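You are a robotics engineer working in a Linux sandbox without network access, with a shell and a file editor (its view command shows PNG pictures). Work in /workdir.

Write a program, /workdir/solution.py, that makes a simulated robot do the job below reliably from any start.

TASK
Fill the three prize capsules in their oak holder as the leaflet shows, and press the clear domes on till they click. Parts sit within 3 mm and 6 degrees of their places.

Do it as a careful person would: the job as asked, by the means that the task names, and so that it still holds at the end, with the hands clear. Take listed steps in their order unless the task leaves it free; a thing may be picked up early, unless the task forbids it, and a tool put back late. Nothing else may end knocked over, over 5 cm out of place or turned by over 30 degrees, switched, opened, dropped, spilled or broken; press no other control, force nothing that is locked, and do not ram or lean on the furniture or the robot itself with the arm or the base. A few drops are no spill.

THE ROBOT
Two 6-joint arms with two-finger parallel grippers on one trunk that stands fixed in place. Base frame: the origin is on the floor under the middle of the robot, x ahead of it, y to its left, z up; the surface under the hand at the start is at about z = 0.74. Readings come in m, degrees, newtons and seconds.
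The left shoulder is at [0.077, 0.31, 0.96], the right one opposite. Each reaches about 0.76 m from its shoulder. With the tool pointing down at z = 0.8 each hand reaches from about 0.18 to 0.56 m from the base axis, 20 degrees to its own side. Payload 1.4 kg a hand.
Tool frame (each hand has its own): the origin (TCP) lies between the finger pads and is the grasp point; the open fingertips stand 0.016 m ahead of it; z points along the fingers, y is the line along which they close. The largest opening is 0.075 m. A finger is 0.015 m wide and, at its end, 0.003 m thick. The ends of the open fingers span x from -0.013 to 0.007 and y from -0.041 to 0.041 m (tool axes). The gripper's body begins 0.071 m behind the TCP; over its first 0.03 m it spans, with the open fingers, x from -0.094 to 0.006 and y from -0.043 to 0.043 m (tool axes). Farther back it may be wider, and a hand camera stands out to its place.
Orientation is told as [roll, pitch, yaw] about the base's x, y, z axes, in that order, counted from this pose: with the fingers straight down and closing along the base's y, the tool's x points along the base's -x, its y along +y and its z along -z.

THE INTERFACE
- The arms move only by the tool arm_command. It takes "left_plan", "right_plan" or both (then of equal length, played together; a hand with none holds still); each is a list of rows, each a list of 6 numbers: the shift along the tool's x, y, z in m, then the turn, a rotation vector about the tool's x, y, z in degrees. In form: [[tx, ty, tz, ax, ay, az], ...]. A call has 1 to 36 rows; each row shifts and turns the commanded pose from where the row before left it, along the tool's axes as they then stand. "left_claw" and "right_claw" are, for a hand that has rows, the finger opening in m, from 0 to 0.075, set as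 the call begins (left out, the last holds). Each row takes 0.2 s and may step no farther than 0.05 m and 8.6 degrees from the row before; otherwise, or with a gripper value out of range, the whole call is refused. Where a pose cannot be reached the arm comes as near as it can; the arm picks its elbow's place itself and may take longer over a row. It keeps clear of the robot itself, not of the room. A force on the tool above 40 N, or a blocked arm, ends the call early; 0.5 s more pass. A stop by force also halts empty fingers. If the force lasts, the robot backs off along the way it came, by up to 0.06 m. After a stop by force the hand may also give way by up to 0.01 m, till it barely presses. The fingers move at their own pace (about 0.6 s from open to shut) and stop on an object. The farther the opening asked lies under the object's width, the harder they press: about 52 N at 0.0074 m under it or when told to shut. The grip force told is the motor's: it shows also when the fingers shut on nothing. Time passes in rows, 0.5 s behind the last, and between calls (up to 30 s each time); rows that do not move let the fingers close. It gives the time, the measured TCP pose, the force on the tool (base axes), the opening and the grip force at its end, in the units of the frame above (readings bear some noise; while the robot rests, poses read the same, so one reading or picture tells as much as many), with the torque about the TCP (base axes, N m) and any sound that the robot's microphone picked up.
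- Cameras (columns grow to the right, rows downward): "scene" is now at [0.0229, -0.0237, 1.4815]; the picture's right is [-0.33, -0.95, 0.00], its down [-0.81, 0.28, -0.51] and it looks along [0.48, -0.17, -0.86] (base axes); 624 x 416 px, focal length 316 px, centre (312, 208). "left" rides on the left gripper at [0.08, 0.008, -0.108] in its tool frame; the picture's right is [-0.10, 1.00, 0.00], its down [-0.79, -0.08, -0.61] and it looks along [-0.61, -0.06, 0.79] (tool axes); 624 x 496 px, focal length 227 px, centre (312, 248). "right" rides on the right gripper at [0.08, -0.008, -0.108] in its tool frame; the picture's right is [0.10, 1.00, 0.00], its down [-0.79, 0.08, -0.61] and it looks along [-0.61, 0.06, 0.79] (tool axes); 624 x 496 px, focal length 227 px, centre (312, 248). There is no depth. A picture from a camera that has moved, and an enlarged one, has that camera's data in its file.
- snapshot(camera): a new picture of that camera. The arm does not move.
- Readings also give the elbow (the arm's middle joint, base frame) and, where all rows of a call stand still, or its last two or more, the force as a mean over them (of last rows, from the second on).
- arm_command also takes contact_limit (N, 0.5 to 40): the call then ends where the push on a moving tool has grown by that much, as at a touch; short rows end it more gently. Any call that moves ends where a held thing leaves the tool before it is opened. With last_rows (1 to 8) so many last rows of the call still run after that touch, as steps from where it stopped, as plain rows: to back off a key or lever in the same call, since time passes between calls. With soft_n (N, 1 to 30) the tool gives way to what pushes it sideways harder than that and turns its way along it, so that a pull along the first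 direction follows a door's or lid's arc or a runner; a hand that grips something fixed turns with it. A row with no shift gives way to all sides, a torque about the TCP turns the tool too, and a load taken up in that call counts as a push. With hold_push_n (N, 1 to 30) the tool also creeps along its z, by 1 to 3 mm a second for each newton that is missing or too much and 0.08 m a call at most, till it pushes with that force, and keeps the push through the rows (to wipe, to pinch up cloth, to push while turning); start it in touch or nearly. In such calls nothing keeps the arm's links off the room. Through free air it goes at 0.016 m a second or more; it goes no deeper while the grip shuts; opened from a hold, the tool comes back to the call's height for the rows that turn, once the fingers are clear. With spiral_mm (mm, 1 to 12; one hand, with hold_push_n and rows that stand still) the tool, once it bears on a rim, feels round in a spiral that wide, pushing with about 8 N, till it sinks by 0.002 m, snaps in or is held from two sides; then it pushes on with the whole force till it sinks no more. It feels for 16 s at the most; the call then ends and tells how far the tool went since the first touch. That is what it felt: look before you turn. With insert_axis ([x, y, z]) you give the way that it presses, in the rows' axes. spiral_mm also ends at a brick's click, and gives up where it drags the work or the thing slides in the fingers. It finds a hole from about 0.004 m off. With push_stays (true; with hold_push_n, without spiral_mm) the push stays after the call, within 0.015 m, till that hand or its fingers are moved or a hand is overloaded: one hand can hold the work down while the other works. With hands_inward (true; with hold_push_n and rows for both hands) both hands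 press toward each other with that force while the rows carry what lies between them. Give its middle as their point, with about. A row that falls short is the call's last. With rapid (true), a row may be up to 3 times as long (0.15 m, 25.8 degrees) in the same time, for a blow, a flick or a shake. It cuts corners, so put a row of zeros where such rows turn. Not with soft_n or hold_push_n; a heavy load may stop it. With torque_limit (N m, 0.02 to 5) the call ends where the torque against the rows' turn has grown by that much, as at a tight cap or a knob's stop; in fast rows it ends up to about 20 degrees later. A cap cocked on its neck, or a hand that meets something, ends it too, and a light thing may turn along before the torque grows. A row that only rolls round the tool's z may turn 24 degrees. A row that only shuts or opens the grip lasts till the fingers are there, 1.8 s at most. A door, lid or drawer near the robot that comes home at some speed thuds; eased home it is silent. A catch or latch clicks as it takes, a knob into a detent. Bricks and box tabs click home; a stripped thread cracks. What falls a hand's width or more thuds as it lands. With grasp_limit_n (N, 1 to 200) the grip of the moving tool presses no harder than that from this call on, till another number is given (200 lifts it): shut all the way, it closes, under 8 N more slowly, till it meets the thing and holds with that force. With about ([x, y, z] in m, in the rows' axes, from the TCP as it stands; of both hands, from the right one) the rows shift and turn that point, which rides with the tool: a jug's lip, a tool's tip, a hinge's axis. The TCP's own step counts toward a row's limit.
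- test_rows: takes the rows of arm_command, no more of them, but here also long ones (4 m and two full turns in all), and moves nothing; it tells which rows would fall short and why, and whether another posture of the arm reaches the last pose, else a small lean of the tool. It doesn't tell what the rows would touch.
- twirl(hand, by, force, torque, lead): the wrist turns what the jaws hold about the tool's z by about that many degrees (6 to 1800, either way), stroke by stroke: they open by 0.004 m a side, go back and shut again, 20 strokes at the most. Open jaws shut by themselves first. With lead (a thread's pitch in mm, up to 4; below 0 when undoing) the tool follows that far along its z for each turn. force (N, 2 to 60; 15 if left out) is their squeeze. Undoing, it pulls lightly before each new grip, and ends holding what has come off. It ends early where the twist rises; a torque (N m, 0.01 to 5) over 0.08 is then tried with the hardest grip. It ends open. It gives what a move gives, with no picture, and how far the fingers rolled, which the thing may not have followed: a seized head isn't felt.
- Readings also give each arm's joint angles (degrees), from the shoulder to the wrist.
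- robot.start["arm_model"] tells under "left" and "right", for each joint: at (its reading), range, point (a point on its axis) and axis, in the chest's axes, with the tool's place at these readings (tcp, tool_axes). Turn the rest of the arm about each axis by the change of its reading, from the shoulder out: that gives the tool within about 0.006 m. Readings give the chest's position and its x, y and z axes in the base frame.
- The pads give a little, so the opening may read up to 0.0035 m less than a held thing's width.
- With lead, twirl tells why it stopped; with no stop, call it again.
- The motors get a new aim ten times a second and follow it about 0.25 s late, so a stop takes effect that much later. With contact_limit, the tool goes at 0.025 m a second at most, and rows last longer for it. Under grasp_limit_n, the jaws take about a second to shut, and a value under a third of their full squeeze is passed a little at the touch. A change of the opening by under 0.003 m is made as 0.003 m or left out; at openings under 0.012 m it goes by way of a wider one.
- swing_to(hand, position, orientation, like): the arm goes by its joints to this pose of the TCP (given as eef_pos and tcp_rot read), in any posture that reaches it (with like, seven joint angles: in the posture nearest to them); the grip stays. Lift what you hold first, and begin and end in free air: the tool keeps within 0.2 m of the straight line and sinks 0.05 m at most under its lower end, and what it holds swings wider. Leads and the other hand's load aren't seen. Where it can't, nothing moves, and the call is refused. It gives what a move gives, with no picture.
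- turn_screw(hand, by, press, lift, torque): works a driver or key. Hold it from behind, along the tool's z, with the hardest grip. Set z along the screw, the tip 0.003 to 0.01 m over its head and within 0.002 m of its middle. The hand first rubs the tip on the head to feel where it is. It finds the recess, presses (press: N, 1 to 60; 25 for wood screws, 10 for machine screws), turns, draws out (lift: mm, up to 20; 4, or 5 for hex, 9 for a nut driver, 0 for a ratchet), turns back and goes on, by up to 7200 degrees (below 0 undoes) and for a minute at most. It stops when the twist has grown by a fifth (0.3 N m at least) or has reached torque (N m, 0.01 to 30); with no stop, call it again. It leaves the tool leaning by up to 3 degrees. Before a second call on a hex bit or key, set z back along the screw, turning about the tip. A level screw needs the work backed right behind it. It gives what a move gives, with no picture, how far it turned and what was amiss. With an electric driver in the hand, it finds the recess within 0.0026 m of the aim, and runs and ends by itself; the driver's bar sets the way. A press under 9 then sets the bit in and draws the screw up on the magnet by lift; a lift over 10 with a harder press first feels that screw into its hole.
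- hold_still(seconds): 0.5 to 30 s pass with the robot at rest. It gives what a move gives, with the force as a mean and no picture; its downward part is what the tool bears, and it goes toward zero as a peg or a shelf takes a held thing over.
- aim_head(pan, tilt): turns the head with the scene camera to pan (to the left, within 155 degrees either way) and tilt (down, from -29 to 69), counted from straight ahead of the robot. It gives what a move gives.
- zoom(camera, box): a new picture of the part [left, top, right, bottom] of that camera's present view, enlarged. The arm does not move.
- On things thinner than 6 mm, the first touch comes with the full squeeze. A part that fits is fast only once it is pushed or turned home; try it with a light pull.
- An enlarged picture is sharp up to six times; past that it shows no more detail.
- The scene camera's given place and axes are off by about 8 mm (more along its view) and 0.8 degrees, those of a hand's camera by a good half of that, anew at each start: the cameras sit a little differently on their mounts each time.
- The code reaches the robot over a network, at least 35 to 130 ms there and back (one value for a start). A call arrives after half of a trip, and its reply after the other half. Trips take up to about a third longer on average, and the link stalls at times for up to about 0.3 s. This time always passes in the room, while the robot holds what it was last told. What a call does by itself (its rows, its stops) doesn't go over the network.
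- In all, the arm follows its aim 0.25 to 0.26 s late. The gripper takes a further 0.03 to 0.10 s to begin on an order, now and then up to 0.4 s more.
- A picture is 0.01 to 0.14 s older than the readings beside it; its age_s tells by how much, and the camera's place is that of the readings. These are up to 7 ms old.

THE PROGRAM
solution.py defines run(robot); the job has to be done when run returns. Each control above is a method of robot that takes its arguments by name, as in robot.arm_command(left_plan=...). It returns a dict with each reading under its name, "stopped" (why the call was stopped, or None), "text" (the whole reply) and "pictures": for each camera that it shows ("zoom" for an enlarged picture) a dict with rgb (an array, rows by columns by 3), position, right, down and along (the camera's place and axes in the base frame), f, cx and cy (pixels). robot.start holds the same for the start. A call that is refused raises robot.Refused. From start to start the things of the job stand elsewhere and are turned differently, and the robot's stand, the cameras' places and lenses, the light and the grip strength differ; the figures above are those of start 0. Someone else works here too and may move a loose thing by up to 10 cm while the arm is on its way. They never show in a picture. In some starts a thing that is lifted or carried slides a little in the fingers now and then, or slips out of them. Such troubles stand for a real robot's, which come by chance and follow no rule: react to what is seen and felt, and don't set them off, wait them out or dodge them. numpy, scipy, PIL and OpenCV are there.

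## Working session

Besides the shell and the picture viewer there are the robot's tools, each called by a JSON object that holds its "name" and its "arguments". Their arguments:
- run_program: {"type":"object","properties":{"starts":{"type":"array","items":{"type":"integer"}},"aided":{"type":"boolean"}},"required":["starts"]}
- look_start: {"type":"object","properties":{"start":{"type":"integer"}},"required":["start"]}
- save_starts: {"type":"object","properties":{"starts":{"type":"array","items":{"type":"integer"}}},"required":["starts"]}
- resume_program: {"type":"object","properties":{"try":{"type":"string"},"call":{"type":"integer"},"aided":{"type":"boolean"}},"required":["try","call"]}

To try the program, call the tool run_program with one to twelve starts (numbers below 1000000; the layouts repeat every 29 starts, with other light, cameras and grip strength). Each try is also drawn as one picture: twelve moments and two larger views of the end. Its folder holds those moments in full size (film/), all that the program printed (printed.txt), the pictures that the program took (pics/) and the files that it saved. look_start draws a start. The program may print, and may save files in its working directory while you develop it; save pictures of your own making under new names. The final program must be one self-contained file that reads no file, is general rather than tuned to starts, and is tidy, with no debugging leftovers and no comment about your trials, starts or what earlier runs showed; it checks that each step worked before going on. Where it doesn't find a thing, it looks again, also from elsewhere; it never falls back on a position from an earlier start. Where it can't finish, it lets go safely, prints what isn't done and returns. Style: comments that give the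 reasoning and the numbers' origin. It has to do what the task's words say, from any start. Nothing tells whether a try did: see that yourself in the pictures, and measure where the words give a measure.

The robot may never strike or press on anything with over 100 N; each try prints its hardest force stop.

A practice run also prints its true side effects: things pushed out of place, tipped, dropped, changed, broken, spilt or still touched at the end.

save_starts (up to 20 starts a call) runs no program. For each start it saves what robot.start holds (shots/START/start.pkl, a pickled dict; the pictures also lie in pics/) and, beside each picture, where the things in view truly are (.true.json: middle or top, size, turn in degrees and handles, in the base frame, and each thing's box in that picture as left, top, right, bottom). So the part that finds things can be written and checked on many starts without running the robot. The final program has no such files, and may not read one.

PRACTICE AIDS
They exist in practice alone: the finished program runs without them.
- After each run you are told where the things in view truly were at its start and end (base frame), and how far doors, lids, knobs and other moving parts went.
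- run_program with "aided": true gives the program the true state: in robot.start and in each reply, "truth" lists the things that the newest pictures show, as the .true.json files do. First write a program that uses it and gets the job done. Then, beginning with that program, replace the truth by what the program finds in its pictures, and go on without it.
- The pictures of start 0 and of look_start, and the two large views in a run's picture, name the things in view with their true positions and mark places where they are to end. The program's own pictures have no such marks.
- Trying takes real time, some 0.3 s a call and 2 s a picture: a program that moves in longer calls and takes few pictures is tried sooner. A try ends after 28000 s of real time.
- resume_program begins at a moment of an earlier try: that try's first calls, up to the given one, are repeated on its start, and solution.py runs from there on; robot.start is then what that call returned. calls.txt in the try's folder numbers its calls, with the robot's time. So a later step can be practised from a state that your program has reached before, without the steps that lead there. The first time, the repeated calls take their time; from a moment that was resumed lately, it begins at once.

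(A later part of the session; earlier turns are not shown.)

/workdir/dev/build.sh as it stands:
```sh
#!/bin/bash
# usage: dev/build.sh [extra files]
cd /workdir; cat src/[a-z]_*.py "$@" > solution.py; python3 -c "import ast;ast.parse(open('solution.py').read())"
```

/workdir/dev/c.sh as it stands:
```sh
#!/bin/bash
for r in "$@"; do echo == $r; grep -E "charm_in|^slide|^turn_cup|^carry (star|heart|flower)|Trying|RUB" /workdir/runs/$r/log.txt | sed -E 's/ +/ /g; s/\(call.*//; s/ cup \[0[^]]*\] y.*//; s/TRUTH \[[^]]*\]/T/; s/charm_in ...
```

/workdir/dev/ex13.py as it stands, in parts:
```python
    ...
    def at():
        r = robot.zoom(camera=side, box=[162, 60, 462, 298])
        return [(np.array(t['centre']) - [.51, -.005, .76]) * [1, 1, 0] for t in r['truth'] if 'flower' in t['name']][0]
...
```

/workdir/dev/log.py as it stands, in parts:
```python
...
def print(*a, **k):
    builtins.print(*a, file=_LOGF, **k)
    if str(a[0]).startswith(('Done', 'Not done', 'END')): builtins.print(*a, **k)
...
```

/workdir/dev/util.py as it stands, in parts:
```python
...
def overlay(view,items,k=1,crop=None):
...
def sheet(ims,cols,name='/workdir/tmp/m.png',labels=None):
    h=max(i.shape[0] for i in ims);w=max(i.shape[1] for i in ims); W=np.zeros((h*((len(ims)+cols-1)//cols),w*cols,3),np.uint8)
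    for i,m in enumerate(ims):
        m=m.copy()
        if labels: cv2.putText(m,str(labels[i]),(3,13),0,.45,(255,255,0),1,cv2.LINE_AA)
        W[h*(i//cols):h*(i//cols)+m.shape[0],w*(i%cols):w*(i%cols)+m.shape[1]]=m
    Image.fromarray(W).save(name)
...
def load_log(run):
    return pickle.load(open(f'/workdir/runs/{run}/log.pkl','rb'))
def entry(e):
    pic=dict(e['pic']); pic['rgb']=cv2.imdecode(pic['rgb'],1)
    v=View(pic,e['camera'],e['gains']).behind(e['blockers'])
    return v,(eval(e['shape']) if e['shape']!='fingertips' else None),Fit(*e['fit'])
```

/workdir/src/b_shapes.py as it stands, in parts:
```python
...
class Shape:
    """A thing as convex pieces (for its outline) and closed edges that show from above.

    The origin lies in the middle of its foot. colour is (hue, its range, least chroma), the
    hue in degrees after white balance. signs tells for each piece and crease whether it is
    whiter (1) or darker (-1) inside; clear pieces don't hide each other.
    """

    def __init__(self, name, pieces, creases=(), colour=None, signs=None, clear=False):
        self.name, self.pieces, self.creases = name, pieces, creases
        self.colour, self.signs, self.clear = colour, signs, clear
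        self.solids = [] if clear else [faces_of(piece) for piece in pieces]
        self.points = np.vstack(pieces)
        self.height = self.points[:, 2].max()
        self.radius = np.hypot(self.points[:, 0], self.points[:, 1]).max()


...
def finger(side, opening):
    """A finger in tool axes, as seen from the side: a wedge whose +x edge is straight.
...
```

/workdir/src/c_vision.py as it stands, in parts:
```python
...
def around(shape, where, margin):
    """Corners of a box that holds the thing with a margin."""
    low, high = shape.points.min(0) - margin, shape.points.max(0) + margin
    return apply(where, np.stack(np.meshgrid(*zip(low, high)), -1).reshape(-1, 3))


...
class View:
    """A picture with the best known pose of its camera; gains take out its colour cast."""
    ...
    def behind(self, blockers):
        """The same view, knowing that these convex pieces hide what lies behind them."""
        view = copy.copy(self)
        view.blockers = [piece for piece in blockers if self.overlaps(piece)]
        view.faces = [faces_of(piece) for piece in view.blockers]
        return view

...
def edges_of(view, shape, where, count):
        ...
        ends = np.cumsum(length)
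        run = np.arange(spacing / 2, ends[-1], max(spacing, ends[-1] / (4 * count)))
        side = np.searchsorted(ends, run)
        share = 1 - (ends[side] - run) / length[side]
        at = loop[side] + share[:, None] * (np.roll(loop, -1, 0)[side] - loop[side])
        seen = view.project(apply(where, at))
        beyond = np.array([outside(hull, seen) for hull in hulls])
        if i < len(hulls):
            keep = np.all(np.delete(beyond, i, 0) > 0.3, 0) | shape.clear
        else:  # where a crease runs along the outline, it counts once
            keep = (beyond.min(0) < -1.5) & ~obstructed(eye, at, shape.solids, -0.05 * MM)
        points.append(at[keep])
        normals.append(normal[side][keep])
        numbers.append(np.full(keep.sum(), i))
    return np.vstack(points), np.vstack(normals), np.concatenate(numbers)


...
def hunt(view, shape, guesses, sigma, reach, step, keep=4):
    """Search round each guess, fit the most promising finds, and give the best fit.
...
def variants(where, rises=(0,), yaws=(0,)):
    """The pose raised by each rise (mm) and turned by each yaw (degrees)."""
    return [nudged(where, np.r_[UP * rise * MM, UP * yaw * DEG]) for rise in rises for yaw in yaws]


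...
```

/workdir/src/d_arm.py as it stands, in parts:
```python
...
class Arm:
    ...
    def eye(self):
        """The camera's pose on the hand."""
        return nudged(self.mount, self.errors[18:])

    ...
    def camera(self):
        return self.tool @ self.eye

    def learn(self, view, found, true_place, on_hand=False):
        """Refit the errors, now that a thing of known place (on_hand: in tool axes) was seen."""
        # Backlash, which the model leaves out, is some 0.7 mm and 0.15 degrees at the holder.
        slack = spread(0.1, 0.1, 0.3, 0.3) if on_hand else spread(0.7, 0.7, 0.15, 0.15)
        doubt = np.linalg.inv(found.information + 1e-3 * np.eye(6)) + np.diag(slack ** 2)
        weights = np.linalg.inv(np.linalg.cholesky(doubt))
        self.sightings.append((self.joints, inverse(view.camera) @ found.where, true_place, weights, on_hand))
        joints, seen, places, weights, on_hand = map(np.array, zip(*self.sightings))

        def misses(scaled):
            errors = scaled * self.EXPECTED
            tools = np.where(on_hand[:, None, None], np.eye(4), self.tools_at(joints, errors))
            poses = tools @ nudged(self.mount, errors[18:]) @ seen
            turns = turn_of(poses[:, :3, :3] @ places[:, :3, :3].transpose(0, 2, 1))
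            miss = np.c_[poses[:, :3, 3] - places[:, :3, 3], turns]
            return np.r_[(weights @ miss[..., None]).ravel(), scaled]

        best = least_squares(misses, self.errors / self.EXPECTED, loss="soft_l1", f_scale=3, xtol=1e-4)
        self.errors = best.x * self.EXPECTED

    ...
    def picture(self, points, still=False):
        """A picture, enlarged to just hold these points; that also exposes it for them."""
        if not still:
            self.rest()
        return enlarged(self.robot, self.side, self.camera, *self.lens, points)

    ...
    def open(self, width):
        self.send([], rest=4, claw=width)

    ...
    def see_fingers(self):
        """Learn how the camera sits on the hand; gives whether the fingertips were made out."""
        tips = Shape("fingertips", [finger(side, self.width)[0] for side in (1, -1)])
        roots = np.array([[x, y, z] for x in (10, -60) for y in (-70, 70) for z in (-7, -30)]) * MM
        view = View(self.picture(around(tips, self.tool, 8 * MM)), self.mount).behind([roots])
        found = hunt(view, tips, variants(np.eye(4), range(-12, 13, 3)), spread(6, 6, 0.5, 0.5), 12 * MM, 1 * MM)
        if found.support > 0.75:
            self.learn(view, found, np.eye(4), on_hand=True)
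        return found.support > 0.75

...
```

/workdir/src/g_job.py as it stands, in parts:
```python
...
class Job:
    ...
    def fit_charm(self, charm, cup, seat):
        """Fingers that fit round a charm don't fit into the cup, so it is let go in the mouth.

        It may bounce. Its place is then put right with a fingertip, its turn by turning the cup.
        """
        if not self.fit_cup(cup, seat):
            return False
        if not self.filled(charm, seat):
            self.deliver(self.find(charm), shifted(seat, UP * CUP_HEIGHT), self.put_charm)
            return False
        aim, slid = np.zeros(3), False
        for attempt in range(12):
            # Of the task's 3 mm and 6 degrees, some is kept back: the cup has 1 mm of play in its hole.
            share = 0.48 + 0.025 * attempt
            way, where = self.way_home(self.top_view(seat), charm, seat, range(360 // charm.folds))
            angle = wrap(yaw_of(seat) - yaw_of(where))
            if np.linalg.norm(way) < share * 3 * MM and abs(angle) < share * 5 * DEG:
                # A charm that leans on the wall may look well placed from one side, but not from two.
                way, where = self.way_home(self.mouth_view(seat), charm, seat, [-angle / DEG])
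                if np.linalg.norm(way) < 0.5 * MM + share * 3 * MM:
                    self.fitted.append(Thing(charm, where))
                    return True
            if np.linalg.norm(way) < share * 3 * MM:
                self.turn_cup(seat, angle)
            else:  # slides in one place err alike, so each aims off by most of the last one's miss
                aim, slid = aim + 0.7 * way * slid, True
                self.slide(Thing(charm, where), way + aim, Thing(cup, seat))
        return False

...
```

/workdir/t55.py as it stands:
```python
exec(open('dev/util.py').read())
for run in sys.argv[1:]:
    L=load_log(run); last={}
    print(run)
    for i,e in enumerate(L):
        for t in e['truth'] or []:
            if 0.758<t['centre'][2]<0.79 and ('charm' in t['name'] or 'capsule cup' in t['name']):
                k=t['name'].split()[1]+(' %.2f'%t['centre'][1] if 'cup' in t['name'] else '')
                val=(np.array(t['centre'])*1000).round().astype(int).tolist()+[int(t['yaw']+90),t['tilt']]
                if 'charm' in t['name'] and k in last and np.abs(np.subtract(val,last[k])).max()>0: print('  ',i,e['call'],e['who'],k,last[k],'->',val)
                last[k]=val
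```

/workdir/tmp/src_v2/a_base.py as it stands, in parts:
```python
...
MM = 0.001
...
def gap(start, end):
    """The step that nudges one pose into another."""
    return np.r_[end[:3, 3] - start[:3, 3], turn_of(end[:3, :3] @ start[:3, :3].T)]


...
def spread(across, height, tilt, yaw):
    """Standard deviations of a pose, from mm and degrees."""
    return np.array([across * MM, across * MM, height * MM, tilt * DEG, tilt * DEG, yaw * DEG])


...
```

```bash
cd /workdir; head -30 runs/042_start6/log.txt | cut -c1-190; grep -B3 -A22 "EXC" runs/042_start13/log.txt | grep -v "^    \^\|~~~" | cut -c1-160 | head -40; dev/c.sh 042_start14; python t55.py 042_start14 042_start7 | cut -c1-150
```

```text
achieve == face_holder   (call 0, t 0, cpu 0)
   [0] face_holder/<genexpr>/aim holder sup 0.96 vis 1.00 off [-0.9  2.2 -5.3 -0.2  0.4 -0.1] at [459.1  72.2 734.7] yaw -0.1
achieve == calibrate   (call 6, t 9, cpu 2)
   survey -> pink(495,249) blue(596,231) green(552,128) star(379,255) heart(414,365) flower(527,-88) tube(504,447) dome(554,-175) dome(427,-271) dome(434,-172) dome(517,615)
   [1] calibrate/calibrate/see_fingers fingertips sup 0.26 vis 0.39 off [ 3.1 -7.9  8.7  0.   0.  -0. ] at [ 3.1 -7.9  8.7] yaw -0.0
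   [2] achieve/calibrate/calibrate holder sup 0.96 vis 1.00 off [ 5.1 -9.7  6.4 -0.4 -0.1 -3.8] at [464.2  62.5 746.4] yaw -3.9
   [3] calibrate/calibrate/see_fingers fingertips sup 0.02 vis 0.47 off [ 5.3 -6.8 13.1  0.  -0.   0. ] at [ 5.3 -6.8 13.1] yaw 0.0
   [4] achieve/calibrate/calibrate holder sup 0.93 vis 1.00 off [-6.  -2.5 -0.3 -0.3  0.1  0.2] at [453.1  69.7 739.7] yaw 0.1
   [5] calibrate/calibrate/see_fingers fingertips sup 0.19 vis 0.25 off [-6.8 12.7 12.  -0.   0.   0. ] at [-6.8 12.7 12. ] yaw 0.0
   [6] achieve/calibrate/calibrate holder sup 0.97 vis 1.00 off [ 2.5  1.4 -0.5  0.   0.2 -0. ] at [461.6  73.5 739.5] yaw -0.1
   [7] calibrate/calibrate/see_fingers fingertips sup 0.27 vis 0.27 off [-5.3 -6.  11.2 -0.1  0.   0.1] at [-5.3 -6.  11.2] yaw 0.1
   [8] achieve/calibrate/calibrate holder sup 0.91 vis 1.00 off [-0.7  2.5  1.   0.2 -0.   0.3] at [458.4  74.6 741. ] yaw 0.2
   [9] calibrate/calibrate/see_fingers fingertips sup 0.29 vis 0.27 off [-3.8  3.9  9.1  0.1  0.  -0. ] at [-3.8  3.9  9.1] yaw -0.0
   [10] achieve/calibrate/calibrate holder sup 0.99 vis 1.00 off [-0.4  2.3 -0.  -0.2  0.4  0.2] at [458.7  74.5 740. ] yaw 0.1
   [11] calibrate/calibrate/see_fingers fingertips sup 0.30 vis 0.40 off [10.1  0.9 -6.  -0.1  0.1  0. ] at [10.1  0.9 -6. ] yaw 0.0
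   [12] achieve/calibrate/calibrate holder sup 0.90 vis 1.00 off [-1.  -2.3  0.2  0.  -0.1 -0.1] at [458.1  69.9 740.2] yaw -0.2
   [13] calibrate/calibrate/see_fingers fingertips sup 0.33 vis 0.12 off [-4.9 -4.6 -1.4  0.  -0.  -0. ] at [-4.9 -4.6 -1.4] yaw -0.0
   [14] achieve/calibrate/calibrate holder sup 0.91 vis 1.00 off [ 0.7  0.8  0.1 -0.1  0.   0. ] at [459.8  73.  740.1] yaw -0.1
   [15] calibrate/calibrate/see_fingers fingertips sup 0.37 vis 0.09 off [-5.1 -0.8 -2.7 -0.   0.   0. ] at [-5.1 -0.8 -2.7] yaw 0.0
   [16] achieve/calibrate/calibrate holder sup 0.91 vis 1.00 off [ 0.1 -0.7 -0.3  0.2 -0.  -0. ] at [459.2  71.5 739.7] yaw -0.1
   [17] calibrate/calibrate/see_fingers fingertips sup 0.16 vis 0.39 off [ 1.5 -7.5 11.1 -0.1  0.   0.2] at [ 1.5 -7.5 11.1] yaw 0.2
   [18] achieve/calibrate/calibrate holder sup 0.91 vis 1.00 off [ 0.5  0.4 -0.1 -0.2 -0.1 -0.1] at [459.6  72.6 739.9] yaw -0.2
   [19] calibrate/calibrate/see_fingers fingertips sup 0.22 vis 0.44 off [12.3 10.8  3.8 -0.  -0.   0. ] at [12.3 10.8  3.8] yaw 0.0
   [20] achieve/calibrate/calibrate holder sup 0.94 vis 1.00 off [-0.2 -1.  -0.2 -0.1  0.  -0.1] at [458.9  71.2 739.8] yaw -0.2
   [21] calibrate/calibrate/see_fingers fingertips sup 0.40 vis 0.42 off [ 8.7  1.1  1.   0.  -0.  -0.1] at [8.7 1.1 1. ] yaw -0.1
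   [22] achieve/calibrate/calibrate holder sup 0.96 vis 1.00 off [ 0.4  0.9  0.5 -0.   0.2  0.1] at [459.5  73.1 740.5] yaw 0.0
   [23] calibrate/calibrate/see_fingers fingertips sup 0.43 vis 0.18 off [-1.8 11.6 -1.  -0.1  0.   0.1] at [-1.8 11.6 -1. ] yaw 0.1
   [24] achieve/calibrate/calibrate holder sup 0.98 vis 1.00 off [-0.5 -0.7  0.   0.   0.2 -0.1] at [458.6  71.5 740. ] yaw -0.2
Trying again: the left hand's camera doesn't make out the holder or its fingers
   survey -> pink(495,249) blue(596,231) green(552,128) star(379,255) heart(414,365) flower(527,-88) tube(504,447) dome(553,-175) dome(427,-270) dome(434,-172) dome(516,614)
   close -> width 42.9
   [99] fit_charm/top_view/see_holder holder sup 1.00 vis 0.16 off [ 0.7 -1.  -0.1  0.1  0.  -0.1] at [473.5 -48.1 739.9] yaw -0.6
Trying again: Matrix is not positive definite
EXC Traceback (most recent call last):
  File "solution.py", line 1893, in achieve
    if step(*arguments):
  File "solution.py", line 1747, in fit_charm
    way, where = self.way_home(self.top_view(seat), charm, seat, range(360 // charm.folds))
  File "solution.py", line 1779, in top_view
    holder = self.see_holder(arm)
  File "solution.py", line 1548, in see_holder
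    arm.learn(view, found, holder)
  File "solution.py", line 775, in learn
    weights = np.linalg.inv(np.linalg.cholesky(doubt))
    r = gufunc(a, signature=signature)
    raise LinAlgError("Matrix is not positive definite")
numpy.linalg.LinAlgError: Matrix is not positive definite

   [100] g/in_place/sight blue cup sup 0.89 vis 1.00 off [-0.4  0.8 -0.3 -0.   0.5 -0. ] at [ 471.8 -121.4  750.7] yaw -0.5
   in_place -> True TRUTH [0.459, -0.104, 0.765] yaw 216 tilt 0 cup TRUTH [0.459, -0.104, 0.765] yaw 216 tilt 0
   filled -> True
   [101] fit_charm/top_view/see_holder holder sup 0.98 vis 0.16 off [-1.1  1.2  1.9  0.   0.   0.1] at [471.7 -45.9 741.9] yaw -0.4
Trying again: Matrix is not positive definite
EXC Traceback (most recent call last):
  File "solution.py", line 1893, in achieve
    if step(*arguments):
  File "solution.py", line 1747, in fit_charm
    way, where = self.way_home(self.top_view(seat), charm, seat, range(360 // charm.folds))
  File "solution.py", line 1779, in top_view
    holder = self.see_holder(arm)
  File "solution.py", line 1548, in see_holder
    arm.learn(view, found, holder)
  File "solution.py", line 775, in learn
    weights = np.linalg.inv(np.linalg.cholesky(doubt))
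    r = gufunc(a, signature=signature)
    raise LinAlgError("Matrix is not positive definite")
== 042_start14
carry star at [ 601.9 -217.1 740. ] put_charm right cost 3.3 lean 28 goal [453.4 -9.4] yaw -76 
 [61] hand: rel
turn_cup 75.0 
 [65] hand:  [1.2 0.7] yaw 0.0 T yaw 0 tilt 0 cup [0.461, -0.006, 0.765] 
 [67] head:  [1.4 0.6] yaw 72.0 T yaw 0 tilt 0 cup [0.461, -0.006, 0.765] 
carry heart at [517. 64.6 740. ] put_charm left cost 1.0 lean 24 goal [453.4 -84.4] yaw -4 
 [80] hand:  [-4.2 -0.7] yaw -5.0 T yaw -5 tilt 0
slide [4.2 0.7] green cup 
 [84] hand: rel
slide [-1.3 -2.3] green cup 
 [88] hand:  [-1.3 0.2] yaw -5.0 T yaw -5 tilt 0
turn_cup 5.0 
 [92] hand:  [-1.6 0.3] yaw 1.0 T yaw 0 tilt 0
 [94] head:  [-1.5 0.4] yaw 1.0 T yaw 0 tilt 0
carry flower at [ 505.5 -158.7 740. ] put_charm right cost 4.8 lean 12 goal [ 453.4 -159.4] yaw 58 
 [105] hand:  [ 1.1 -0.1] yaw 130.0 T yaw 130 tilt 0
turn_cup -130.0 
 [109] hand:  [ 0.3 -1. ] yaw 55.0 T yaw 55 tilt 0
turn_cup -55.0 
 [113] hand:  [-0.6 -0.9] yaw 2.0 T yaw 2 tilt 0 cup [0.461, -0.156, 0.765] 
 [115] head:  [-0.4 -0.9] yaw 2.0 T yaw 2 tilt 0 cup [0.461, -0.156, 0.765] 
042_start14
   63 213 fit_charm/top_view/see_holder star [461, -7, 760, -75, 0] -> [463, -5, 760, 0, 0]
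   82 279 fit_charm/top_view/see_holder heart [455, -81, 760, -5, 0] -> [460, -78, 760, -5, 0]
   86 300 fit_charm/top_view/see_holder heart [460, -78, 760, -5, 0] -> [458, -79, 760, -5, 0]
   90 320 fit_charm/top_view/see_holder heart [458, -79, 760, -5, 0] -> [458, -79, 760, 0, 0]
   107 389 fit_charm/top_view/see_holder flower [461, -156, 760, 130, 0] -> [459, -156, 760, 55, 0]
   111 418 fit_charm/top_view/see_holder flower [459, -156, 760, 55, 0] -> [460, -156, 760, 2, 0]
   125 461 reach_for/hover/see_holder star [463, -5, 760, 0, 0] -> [464, -6, 760, 0, 0]
   126 486 reach_for/hover/sight star [464, -6, 760, 0, 0] -> [464, -5, 760, 1, 0]
   136 547 reach_for/hover/sight heart [458, -79, 760, 0, 0] -> [457, -80, 760, 0, 0]
042_start7
   66 289 fit_charm/top_view/see_holder star [460, 47, 760, 42, 0] -> [460, 46, 760, 42, 0]
   74 332 fit_charm/top_view/see_holder star [460, 46, 760, 42, 0] -> [461, 45, 760, 0, 0]
   93 402 fit_charm/top_view/see_holder heart [462, -31, 760, 47, 0] -> [460, -31, 760, -1, 0]
   97 421 fit_charm/top_view/see_holder heart [460, -31, 760, -1, 0] -> [460, -31, 760, 2, 0]
   114 479 fit_charm/top_view/see_holder flower [462, -103, 760, 5, 0] -> [462, -103, 760, -1, 0]
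   118 500 fit_charm/top_view/see_holder flower [462, -103, 760, -1, 0] -> [459, -104, 760, -1, 0]
   132 542 reach_for/hover/see_holder star [461, 45, 760, 0, 0] -> [460, 45, 760, 0, 0]
   133 566 reach_for/hover/sight star [460, 45, 760, 0, 0] -> [462, 45, 760, 1, 0]
   143 626 reach_for/hover/sight heart [460, -31, 760, 2, 0] -> [459, -31, 760, -2, 0]
```

```bash
cd /workdir && cat dev/show.py; python dev/show.py 042_start6 1 3 5 7 2 4; python - <<'E'
exec(open('dev/util.py').read())
L=load_log('042_start13'); 
for i in (99,101): print(np.linalg.eigvalsh(L[i]['fit'][3]), L[i]['fit'][3].dtype, np.abs(L[i]['fit'][3]-L[i]['fit'][3].T).max())
E
```

```text
# usage: show.py run idx... [-c cols] [-k scale] [-r (raw too)]
exec(open('/workdir/dev/util.py').read())
a=sys.argv[1:]; opt=lambda f,d:(type(d)(a.pop(a.index(f)+1)),a.remove(f))[0] if f in a else d
cols=opt('-c',3);k=opt('-k',0.8);raw=opt('-r',0); crop=opt('-p',0)
ims=[];lab=[];cache={}
for x in a:
    if '_' in x: run=x; L=load_log(run); continue
    e=L[int(x)]; v,sh,f=entry(e); cr=(f.where[:3,3]+UP*sh.height/2,crop) if crop else None
    if raw: ims.append(overlay(v,[],k,cr)); lab.append('')
    ims.append(overlay(v,[(sh,f.where)],k,cr)); lab.append(f"{run[:3]} {x} {e['who'].split('/')[-2:]} {f.support:.2f}")
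sheet(ims,cols,labels=lab)
[4.07e-05 2.07e-03 2.72e+04 2.41e+06 2.09e+08 6.05e+08] float64 1.4901161193847656e-08
[9.97e-05 1.09e-03 2.70e+04 2.47e+06 2.20e+08 6.61e+08] float64 2.3283064365386963e-09Traceback (most recent call last):
  File "/workdir/dev/show.py", line 10, in <module>
    ims.append(overlay(v,[(sh,f.where)],k,cr)); lab.append(f"{run[:3]} {x} {e['who'].split('/')[-2:]} {f.support:.2f}")
               ~~~~~~~^^^^^^^^^^^^^^^^^^^^^^^
  File "<string>", line 8, in overlay
  File "/workdir/src/c_vision.py", line 194, in visible_edges
    points, normals, numbers = edges_of(view, shape, where, count)
                               ~~~~~~~~^^^^^^^^^^^^^^^^^^^^^^^^^^^
  File "/workdir/src/c_vision.py", line 164, in edges_of
    pixels = [view.project(piece) for piece in placed(shape, where)]
                                               ~~~~~~^^^^^^^^^^^^^^
  File "/workdir/src/c_vision.py", line 158, in placed
    return [apply(where, piece) for piece in shape.pieces]
                                             ^^^^^^^^^^^^
AttributeError: 'NoneType' object has no attribute 'pieces'
```

View /workdir/tmp/m.png

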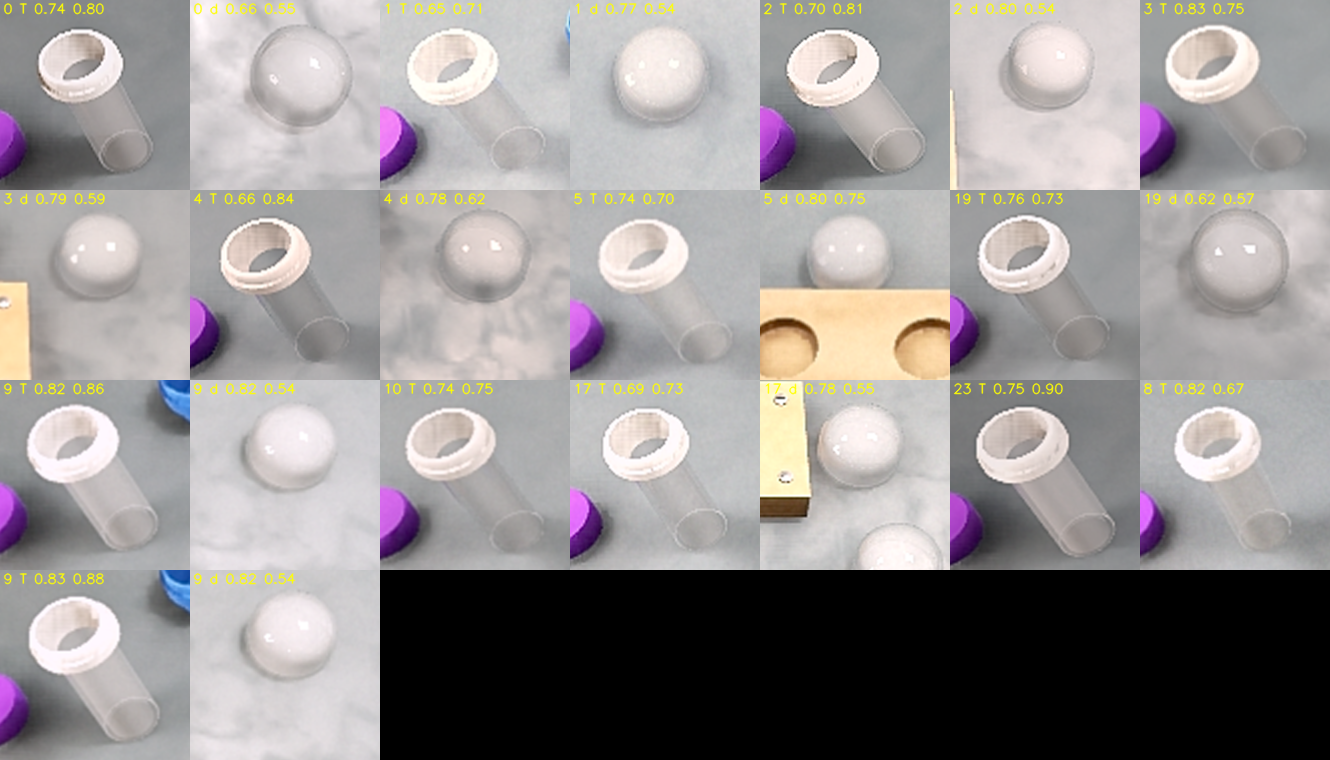

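```bash
cd /workdir && cat > t63.py <<'E'
exec(open('dev/util.py').read())
tips = Shape("fingertips", [finger(side, .075)[0] for side in (1, -1)])
ims=[];lab=[]
for run,idx in (('042_start6',(1,3,5)),('042_start7',(1,))):
    L=load_log(run)
    for i in idx:
        v,_,f=entry(L[i]); ims.append(overlay(v,[(tips,np.eye(4))],1)); lab.append(f'{run} {i} {f.support:.2f}'); print(v.camera[:3,3],v.focal,v.centre)
sheet(ims,2,labels=lab)
E
python t63.py; grep -h see_fingers runs/0[234]*/log.txt | awk '{print $5}' | sort | uniq -c | tail -30 | tr '\n' ' '; grep -h see_fingers runs/0{26,29,30,38}*/log.txt | sed -E 's/.*sup/sup/; s/ at .*//; s/ +/ /g' | head -50
```

```text
[ 0.08  0.01 -0.11] 660.2 [308.5 233.3]
[ 0.08  0.01 -0.11] 663.5 [306.  227.7]
[ 0.08  0.01 -0.11] 676.9 [323.2 219. ]
[ 0.08  0.01 -0.11] 658.8 [310.3 234.8]
      4 0.45       3 0.47       4 0.50       2 0.53       3 0.54       1 0.55       4 0.56       1 0.57       1 0.61       1 0.62       1 0.65       1 0.67       1 0.69       1 0.70       2 0.71       1 0.73       1 0.76       1 0.82       1 0.89       2 0.90       2 0.91       1 0.92       9 0.93       8 0.94       1 0.95      17 0.96       8 0.97       9 0.98       1 0.99       1 1.00 sup 0.96 vis 0.27 off [ 3.6 -0. -1.8 0. 0.1 0. ]
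sup 0.70 vis 0.12 off [ 2.2 0.3 -11.7 0.1 -0. -0.2]
sup 0.97 vis 0.14 off [ 0.8 1.4 -8.2 -0.3 0. 0.4]
sup 0.98 vis 0.24 off [-4.5 -5.8 6.9 0.1 0.1 -0.1]
sup 0.97 vis 0.28 off [ 4.7 5.4 -6.8 0.2 0.1 -0.3]
sup 0.96 vis 0.25 off [ 2.4 -0.3 -2.4 0. -0. -0.1]
sup 0.91 vis 0.26 off [ 4.4 2.6 -4.3 0. -0. -0.1]
sup 0.96 vis 0.12 off [-2. -0.7 -5.3 -0.1 0. 0.1]
sup 0.71 vis 0.09 off [-5.2 6.1 -3.3 0. 0. -0. ]
sup 0.76 vis 0.09 off [-5.2 6.1 -3.7 0. -0. -0. ]
sup 0.94 vis 0.36 off [ 8.3 1.8 -8.9 -0.1 -0.1 0.1]
sup 0.94 vis 0.34 off [ 4.3 2.5 2. -0. 0.3 0. ]
sup 0.96 vis 0.13 off [-2.1 5.4 -5. 0.1 0. -0.1]
sup 0.97 vis 0.18 off [-1. 3.2 -2.6 0.1 -0. -0.1]
sup 0.99 vis 0.36 off [ 4.2 9.9 3.7 -0.2 0. -0.2]
sup 0.96 vis 0.23 off [ 2.8 -2.2 -4.5 -0.1 0. 0.2]
sup 0.96 vis 0.25 off [ 2.4 -0.3 -2.4 0. -0. -0.1]
sup 0.93 vis 0.26 off [ 4.4 2.6 -4.4 0. -0. -0.1]
sup 0.93 vis 0.36 off [ 8.3 1.8 -8.9 -0.1 -0. 0.2]
sup 0.94 vis 0.34 off [ 4.3 2.5 2.1 -0.1 0.3 -0. ]
sup 0.93 vis 0.30 off [ 5.8 -0.8 -12. -0.2 -0.3 0.4]
sup 0.98 vis 0.24 off [-3.6 2.6 5.8 0.1 0. -0.1]
sup 0.94 vis 0.18 off [-2.7 5. 0. -0. -0. 0. ]
sup 0.98 vis 0.23 off [ 0.3 0.8 -0.5 -0.1 -0. 0. ]
sup 0.97 vis 0.15 off [-1.5 6.6 -3.9 0.3 0. -0.4]
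sup 0.93 vis 0.23 off [-2. 1.8 3.4 -0.3 -0. 0.4]
sup 0.96 vis 0.26 off [ 3.3 1.6 -2.8 0.1 0. 0. ]
sup 0.94 vis 0.37 off [ 7.7 1.2 -5.6 -0. -0. -0.3]
sup 0.98 vis 0.24 off [ 3.4 -4.4 -3.9 -0.1 0. 0.1]
sup 0.96 vis 0.22 off [ 0.7 2.2 -2.1 -0. 0.1 0.1]
sup 0.93 vis 0.31 off [ 5.8 -0.8 -12. -0.1 -0.3 0.4]
sup 0.98 vis 0.24 off [-3.6 2.6 5.8 0.1 0. -0.2]
sup 0.90 vis 0.15 off [-1.5 6.6 -3.9 0.3 -0. -0.3]
sup 0.91 vis 0.24 off [-2. 1.8 3.4 -0.4 -0.1 0.4]
sup 0.96 vis 0.26 off [ 3.3 1.6 -2.8 0.1 0. 0. ]
sup 0.94 vis 0.37 off [ 7.7 1.2 -5.8 -0. -0. -0.3]
sup 0.98 vis 0.24 off [ 3.4 -4.4 -3.9 -0.1 0.1 0.2]
sup 0.98 vis 0.22 off [ 0.8 2.2 -2.3 -0.1 0.1 0.2]
sup 0.90 vis 0.30 off [ 5.8 -0.8 -12. -0.2 -0.3 0.4]
sup 0.98 vis 0.24 off [-3.6 2.5 5.9 0.1 -0. -0.1]
```

View /workdir/tmp/m.png

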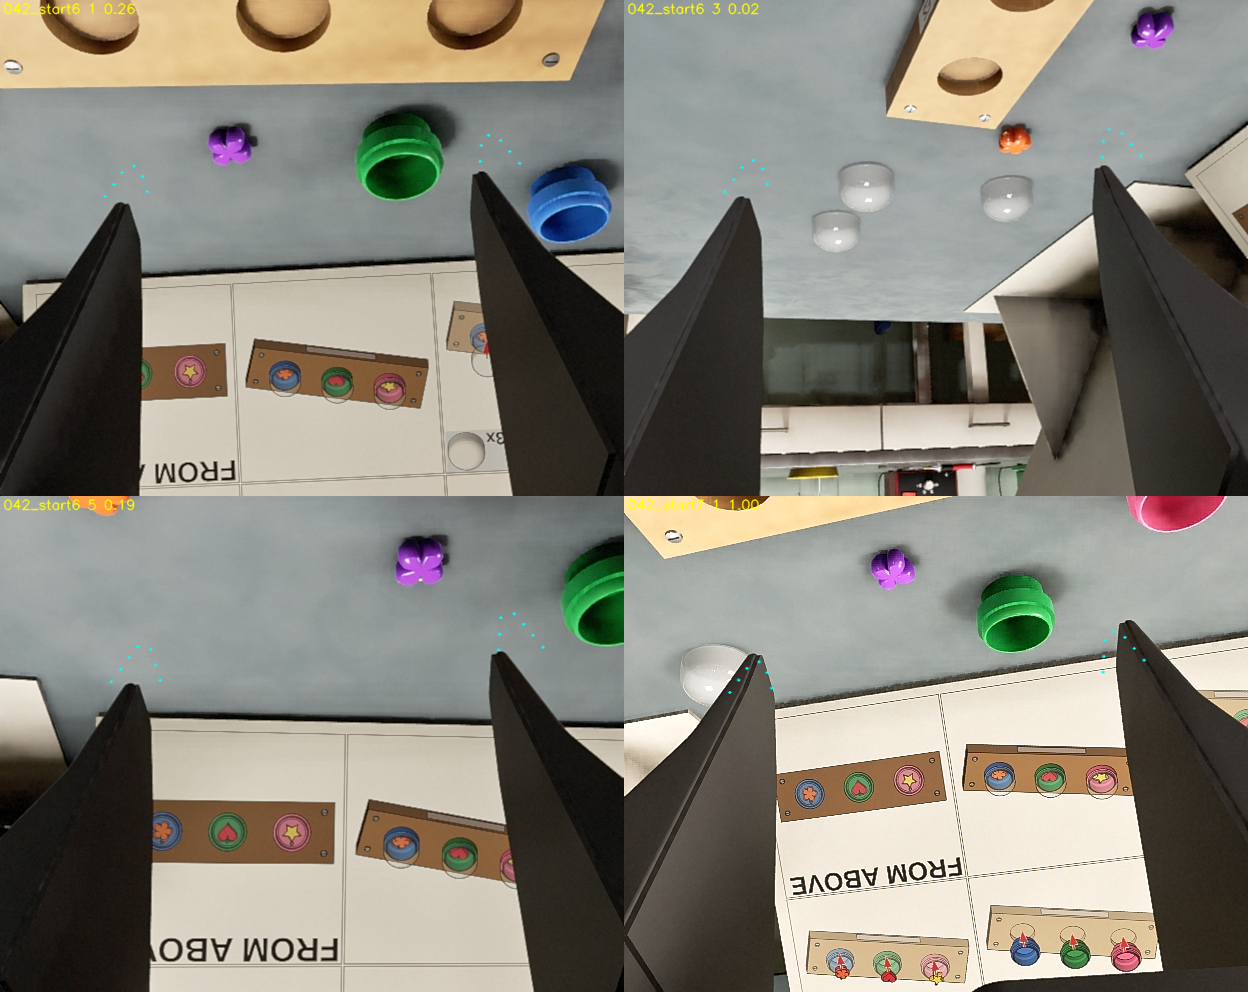

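```bash
cd /workdir && python - <<'E'
def sub(f, old, new):
    s=open(f).read(); assert s.count(old)==1,(f,old[:50],s.count(old)); open(f,'w').write(s.replace(old,new))
sub('src/b_shapes.py','''    whiter (1) or darker (-1) inside; clear pieces don't hide each other.
    """

    def __init__(self, name, pieces, creases=(), colour=None, signs=None, clear=False):
        self.name, self.pieces, self.creases = name, pieces, creases
        self.colour, self.signs, self.clear = colour, signs, clear
''','''    whiter (1) or darker (-1) inside; clear pieces don't hide each other. Where the pieces are
    only the end of something longer, their edges below z = cut don't count.
    """

    def __init__(self, name, pieces, creases=(), colour=None, signs=None, clear=False, cut=-np.inf):
        self.name, self.pieces, self.creases = name, pieces, creases
        self.colour, self.signs, self.clear, self.cut = colour, signs, clear, cut
''')
sub('src/c_vision.py','''            keep = np.all(np.delete(beyond, i, 0) > 0.3, 0) | shape.clear
''','''            keep = (np.all(np.delete(beyond, i, 0) > 0.3, 0) | shape.clear) & (at[:, 2] > shape.cut)
''')
sub('src/d_arm.py','''        doubt = np.linalg.inv(found.information + 1e-3 * np.eye(6)) + np.diag(slack ** 2)
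''','''        unseen = spread(100, 100, 30, 30)  # a few straight edges leave some of the pose open
        doubt = np.linalg.inv(found.information + np.diag(unseen ** -2.0)) + np.diag(slack ** 2)
''')
sub('src/g_job.py','''        for attempt in range(12):
            # Of the task's 3 mm and 6 degrees, some is kept back: the cup has 1 mm of play in its hole.
            share = 0.48 + 0.025 * attempt
''','''        for attempt in range(14):
            # Of the task's 3 mm and 6 degrees, half is kept back: the cup has 1 mm of play in its
            # hole, and pressing the dome on may turn it by 3 degrees.
            share = 0.4 + 0.02 * attempt
''')
E
cat > t64.py <<'E'
exec(open('dev/util.py').read())
E=[]
for run in sorted(glob.glob('runs/026_*')+glob.glob('runs/030_*')+glob.glob('runs/042_*')+['runs/029_start19']):
    L=load_log(run[5:]); es=[e for e in L if e['shape']=='fingertips']
    E+=[(run[5:],e) for e in es[:3]]
for cut in map(float,sys.argv[1:]):
    tips = Shape("fingertips", [finger(side, .075)[0] for side in (1, -1)],cut=cut*MM); R=[]; t=time.time()
    for run,e in E:
        v,_,f0=entry(e); v=v.behind([])
        f=hunt(v, tips, variants(np.eye(4), range(-18, 19, 3)), spread(6, 6, 0.5, 0.5), 18 * MM, 1 * MM)
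        d=gap(f0.where,f.where)[:3]/MM
        if f0.support>.85: R.append(np.r_[d,f.support])
        if f0.support<=.85 or f.support<.8 or np.abs(d).max()>1.2: print('  ',run,'%.2f -> %.2f'%(f0.support,f.support),f.where[:3,3]/MM,d)
    print(cut,len(R),np.mean(R,0),np.std(R,0),(time.time()-t)/len(E))
E
python t64.py 4 -2 -8
```

```text
   026_start0 0.70 -> 0.97 [ 0.82  1.38 -8.24] [-1.37  1.1   3.42]
   026_start3 0.71 -> 0.96 [-4.59  6.18 -5.48] [ 0.65  0.08 -2.15]
   026_start3 0.76 -> 0.96 [-4.6   6.19 -5.41] [ 0.57  0.08 -1.73]
   042_start6 0.26 -> 0.96 [-5.81 -2.7  -5.9 ] [ -8.96   5.24 -14.6 ]
   042_start6 0.02 -> 0.96 [-5.77 -2.71 -5.88] [-11.11   4.11 -19.02]
   042_start6 0.19 -> 0.96 [-5.75 -2.72 -5.99] [  1.08 -15.39 -17.98]
4.0 33 [ 0.04  0.01 -0.1   0.97] [0.06 0.03 0.13 0.02] 0.14070666141999075
   026_start0 0.70 -> 0.95 [ 0.81  1.34 -8.27] [-1.38  1.06  3.4 ]
   026_start3 0.71 -> 0.93 [-4.6   6.13 -5.57] [ 0.65  0.03 -2.24]
   026_start3 0.76 -> 0.94 [-4.57  6.18 -5.44] [ 0.6   0.08 -1.76]
   042_start6 0.26 -> 0.98 [-5.77 -2.66 -5.95] [ -8.92   5.27 -14.65]
   042_start6 0.02 -> 0.97 [-5.78 -2.68 -5.82] [-11.12   4.14 -18.96]
   042_start6 0.19 -> 0.96 [-5.74 -2.69 -5.99] [  1.08 -15.35 -17.99]
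-2.0 33 [ 0.05  0.01 -0.14  0.97] [0.07 0.03 0.14 0.02] 0.14527072661962265
   026_start0 0.70 -> 0.87 [ 0.79  1.33 -8.32] [-1.39  1.05  3.34]
   026_start3 0.71 -> 0.84 [-4.61  6.07 -5.74] [ 0.63 -0.03 -2.41]
   026_start3 0.76 -> 0.83 [-4.57  6.18 -5.52] [ 0.6   0.07 -1.83]
   042_start14 0.93 -> 0.80 [-3.51 -1.29 -2.24] [ 0.09 -0.02 -0.37]
   042_start6 0.26 -> 0.91 [-5.76 -2.64 -5.99] [ -8.91   5.3  -14.69]
   042_start6 0.02 -> 0.92 [-5.78 -2.66 -5.85] [-11.12   4.16 -18.99]
   042_start6 0.19 -> 0.88 [-5.75 -2.66 -6.03] [  1.07 -15.32 -18.02]
-8.0 33 [ 0.05  0.   -0.17  0.88] [0.07 0.04 0.15 0.03] 0.158612575286474
```

```bash
cd /workdir && python - <<'E'
def sub(f, old, new):
    s=open(f).read(); assert s.count(old)==1,(f,old[:50],s.count(old)); open(f,'w').write(s.replace(old,new))
sub('src/d_arm.py','''        tips = Shape("fingertips", [finger(side, self.width)[0] for side in (1, -1)])
        roots = np.array([[x, y, z] for x in (10, -60) for y in (-70, 70) for z in (-7, -30)]) * MM
        view = View(self.picture(around(tips, self.tool, 8 * MM)), self.mount).behind([roots])
        found = hunt(view, tips, variants(np.eye(4), range(-12, 13, 3)), spread(6, 6, 0.5, 0.5), 12 * MM, 1 * MM)
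''','''        tips = Shape("fingertips", [finger(side, self.width)[0] for side in (1, -1)], cut=0)
        view = View(self.picture(around(tips, self.tool, 12 * MM)), self.mount)
        guesses = variants(np.eye(4), range(-18, 19, 3))  # four times what the camera is usually off
        found = hunt(view, tips, guesses, spread(6, 6, 0.5, 0.5), 18 * MM, 1 * MM)
''')
E
dev/build.sh dev/log.py
```

```text
(no output)
```

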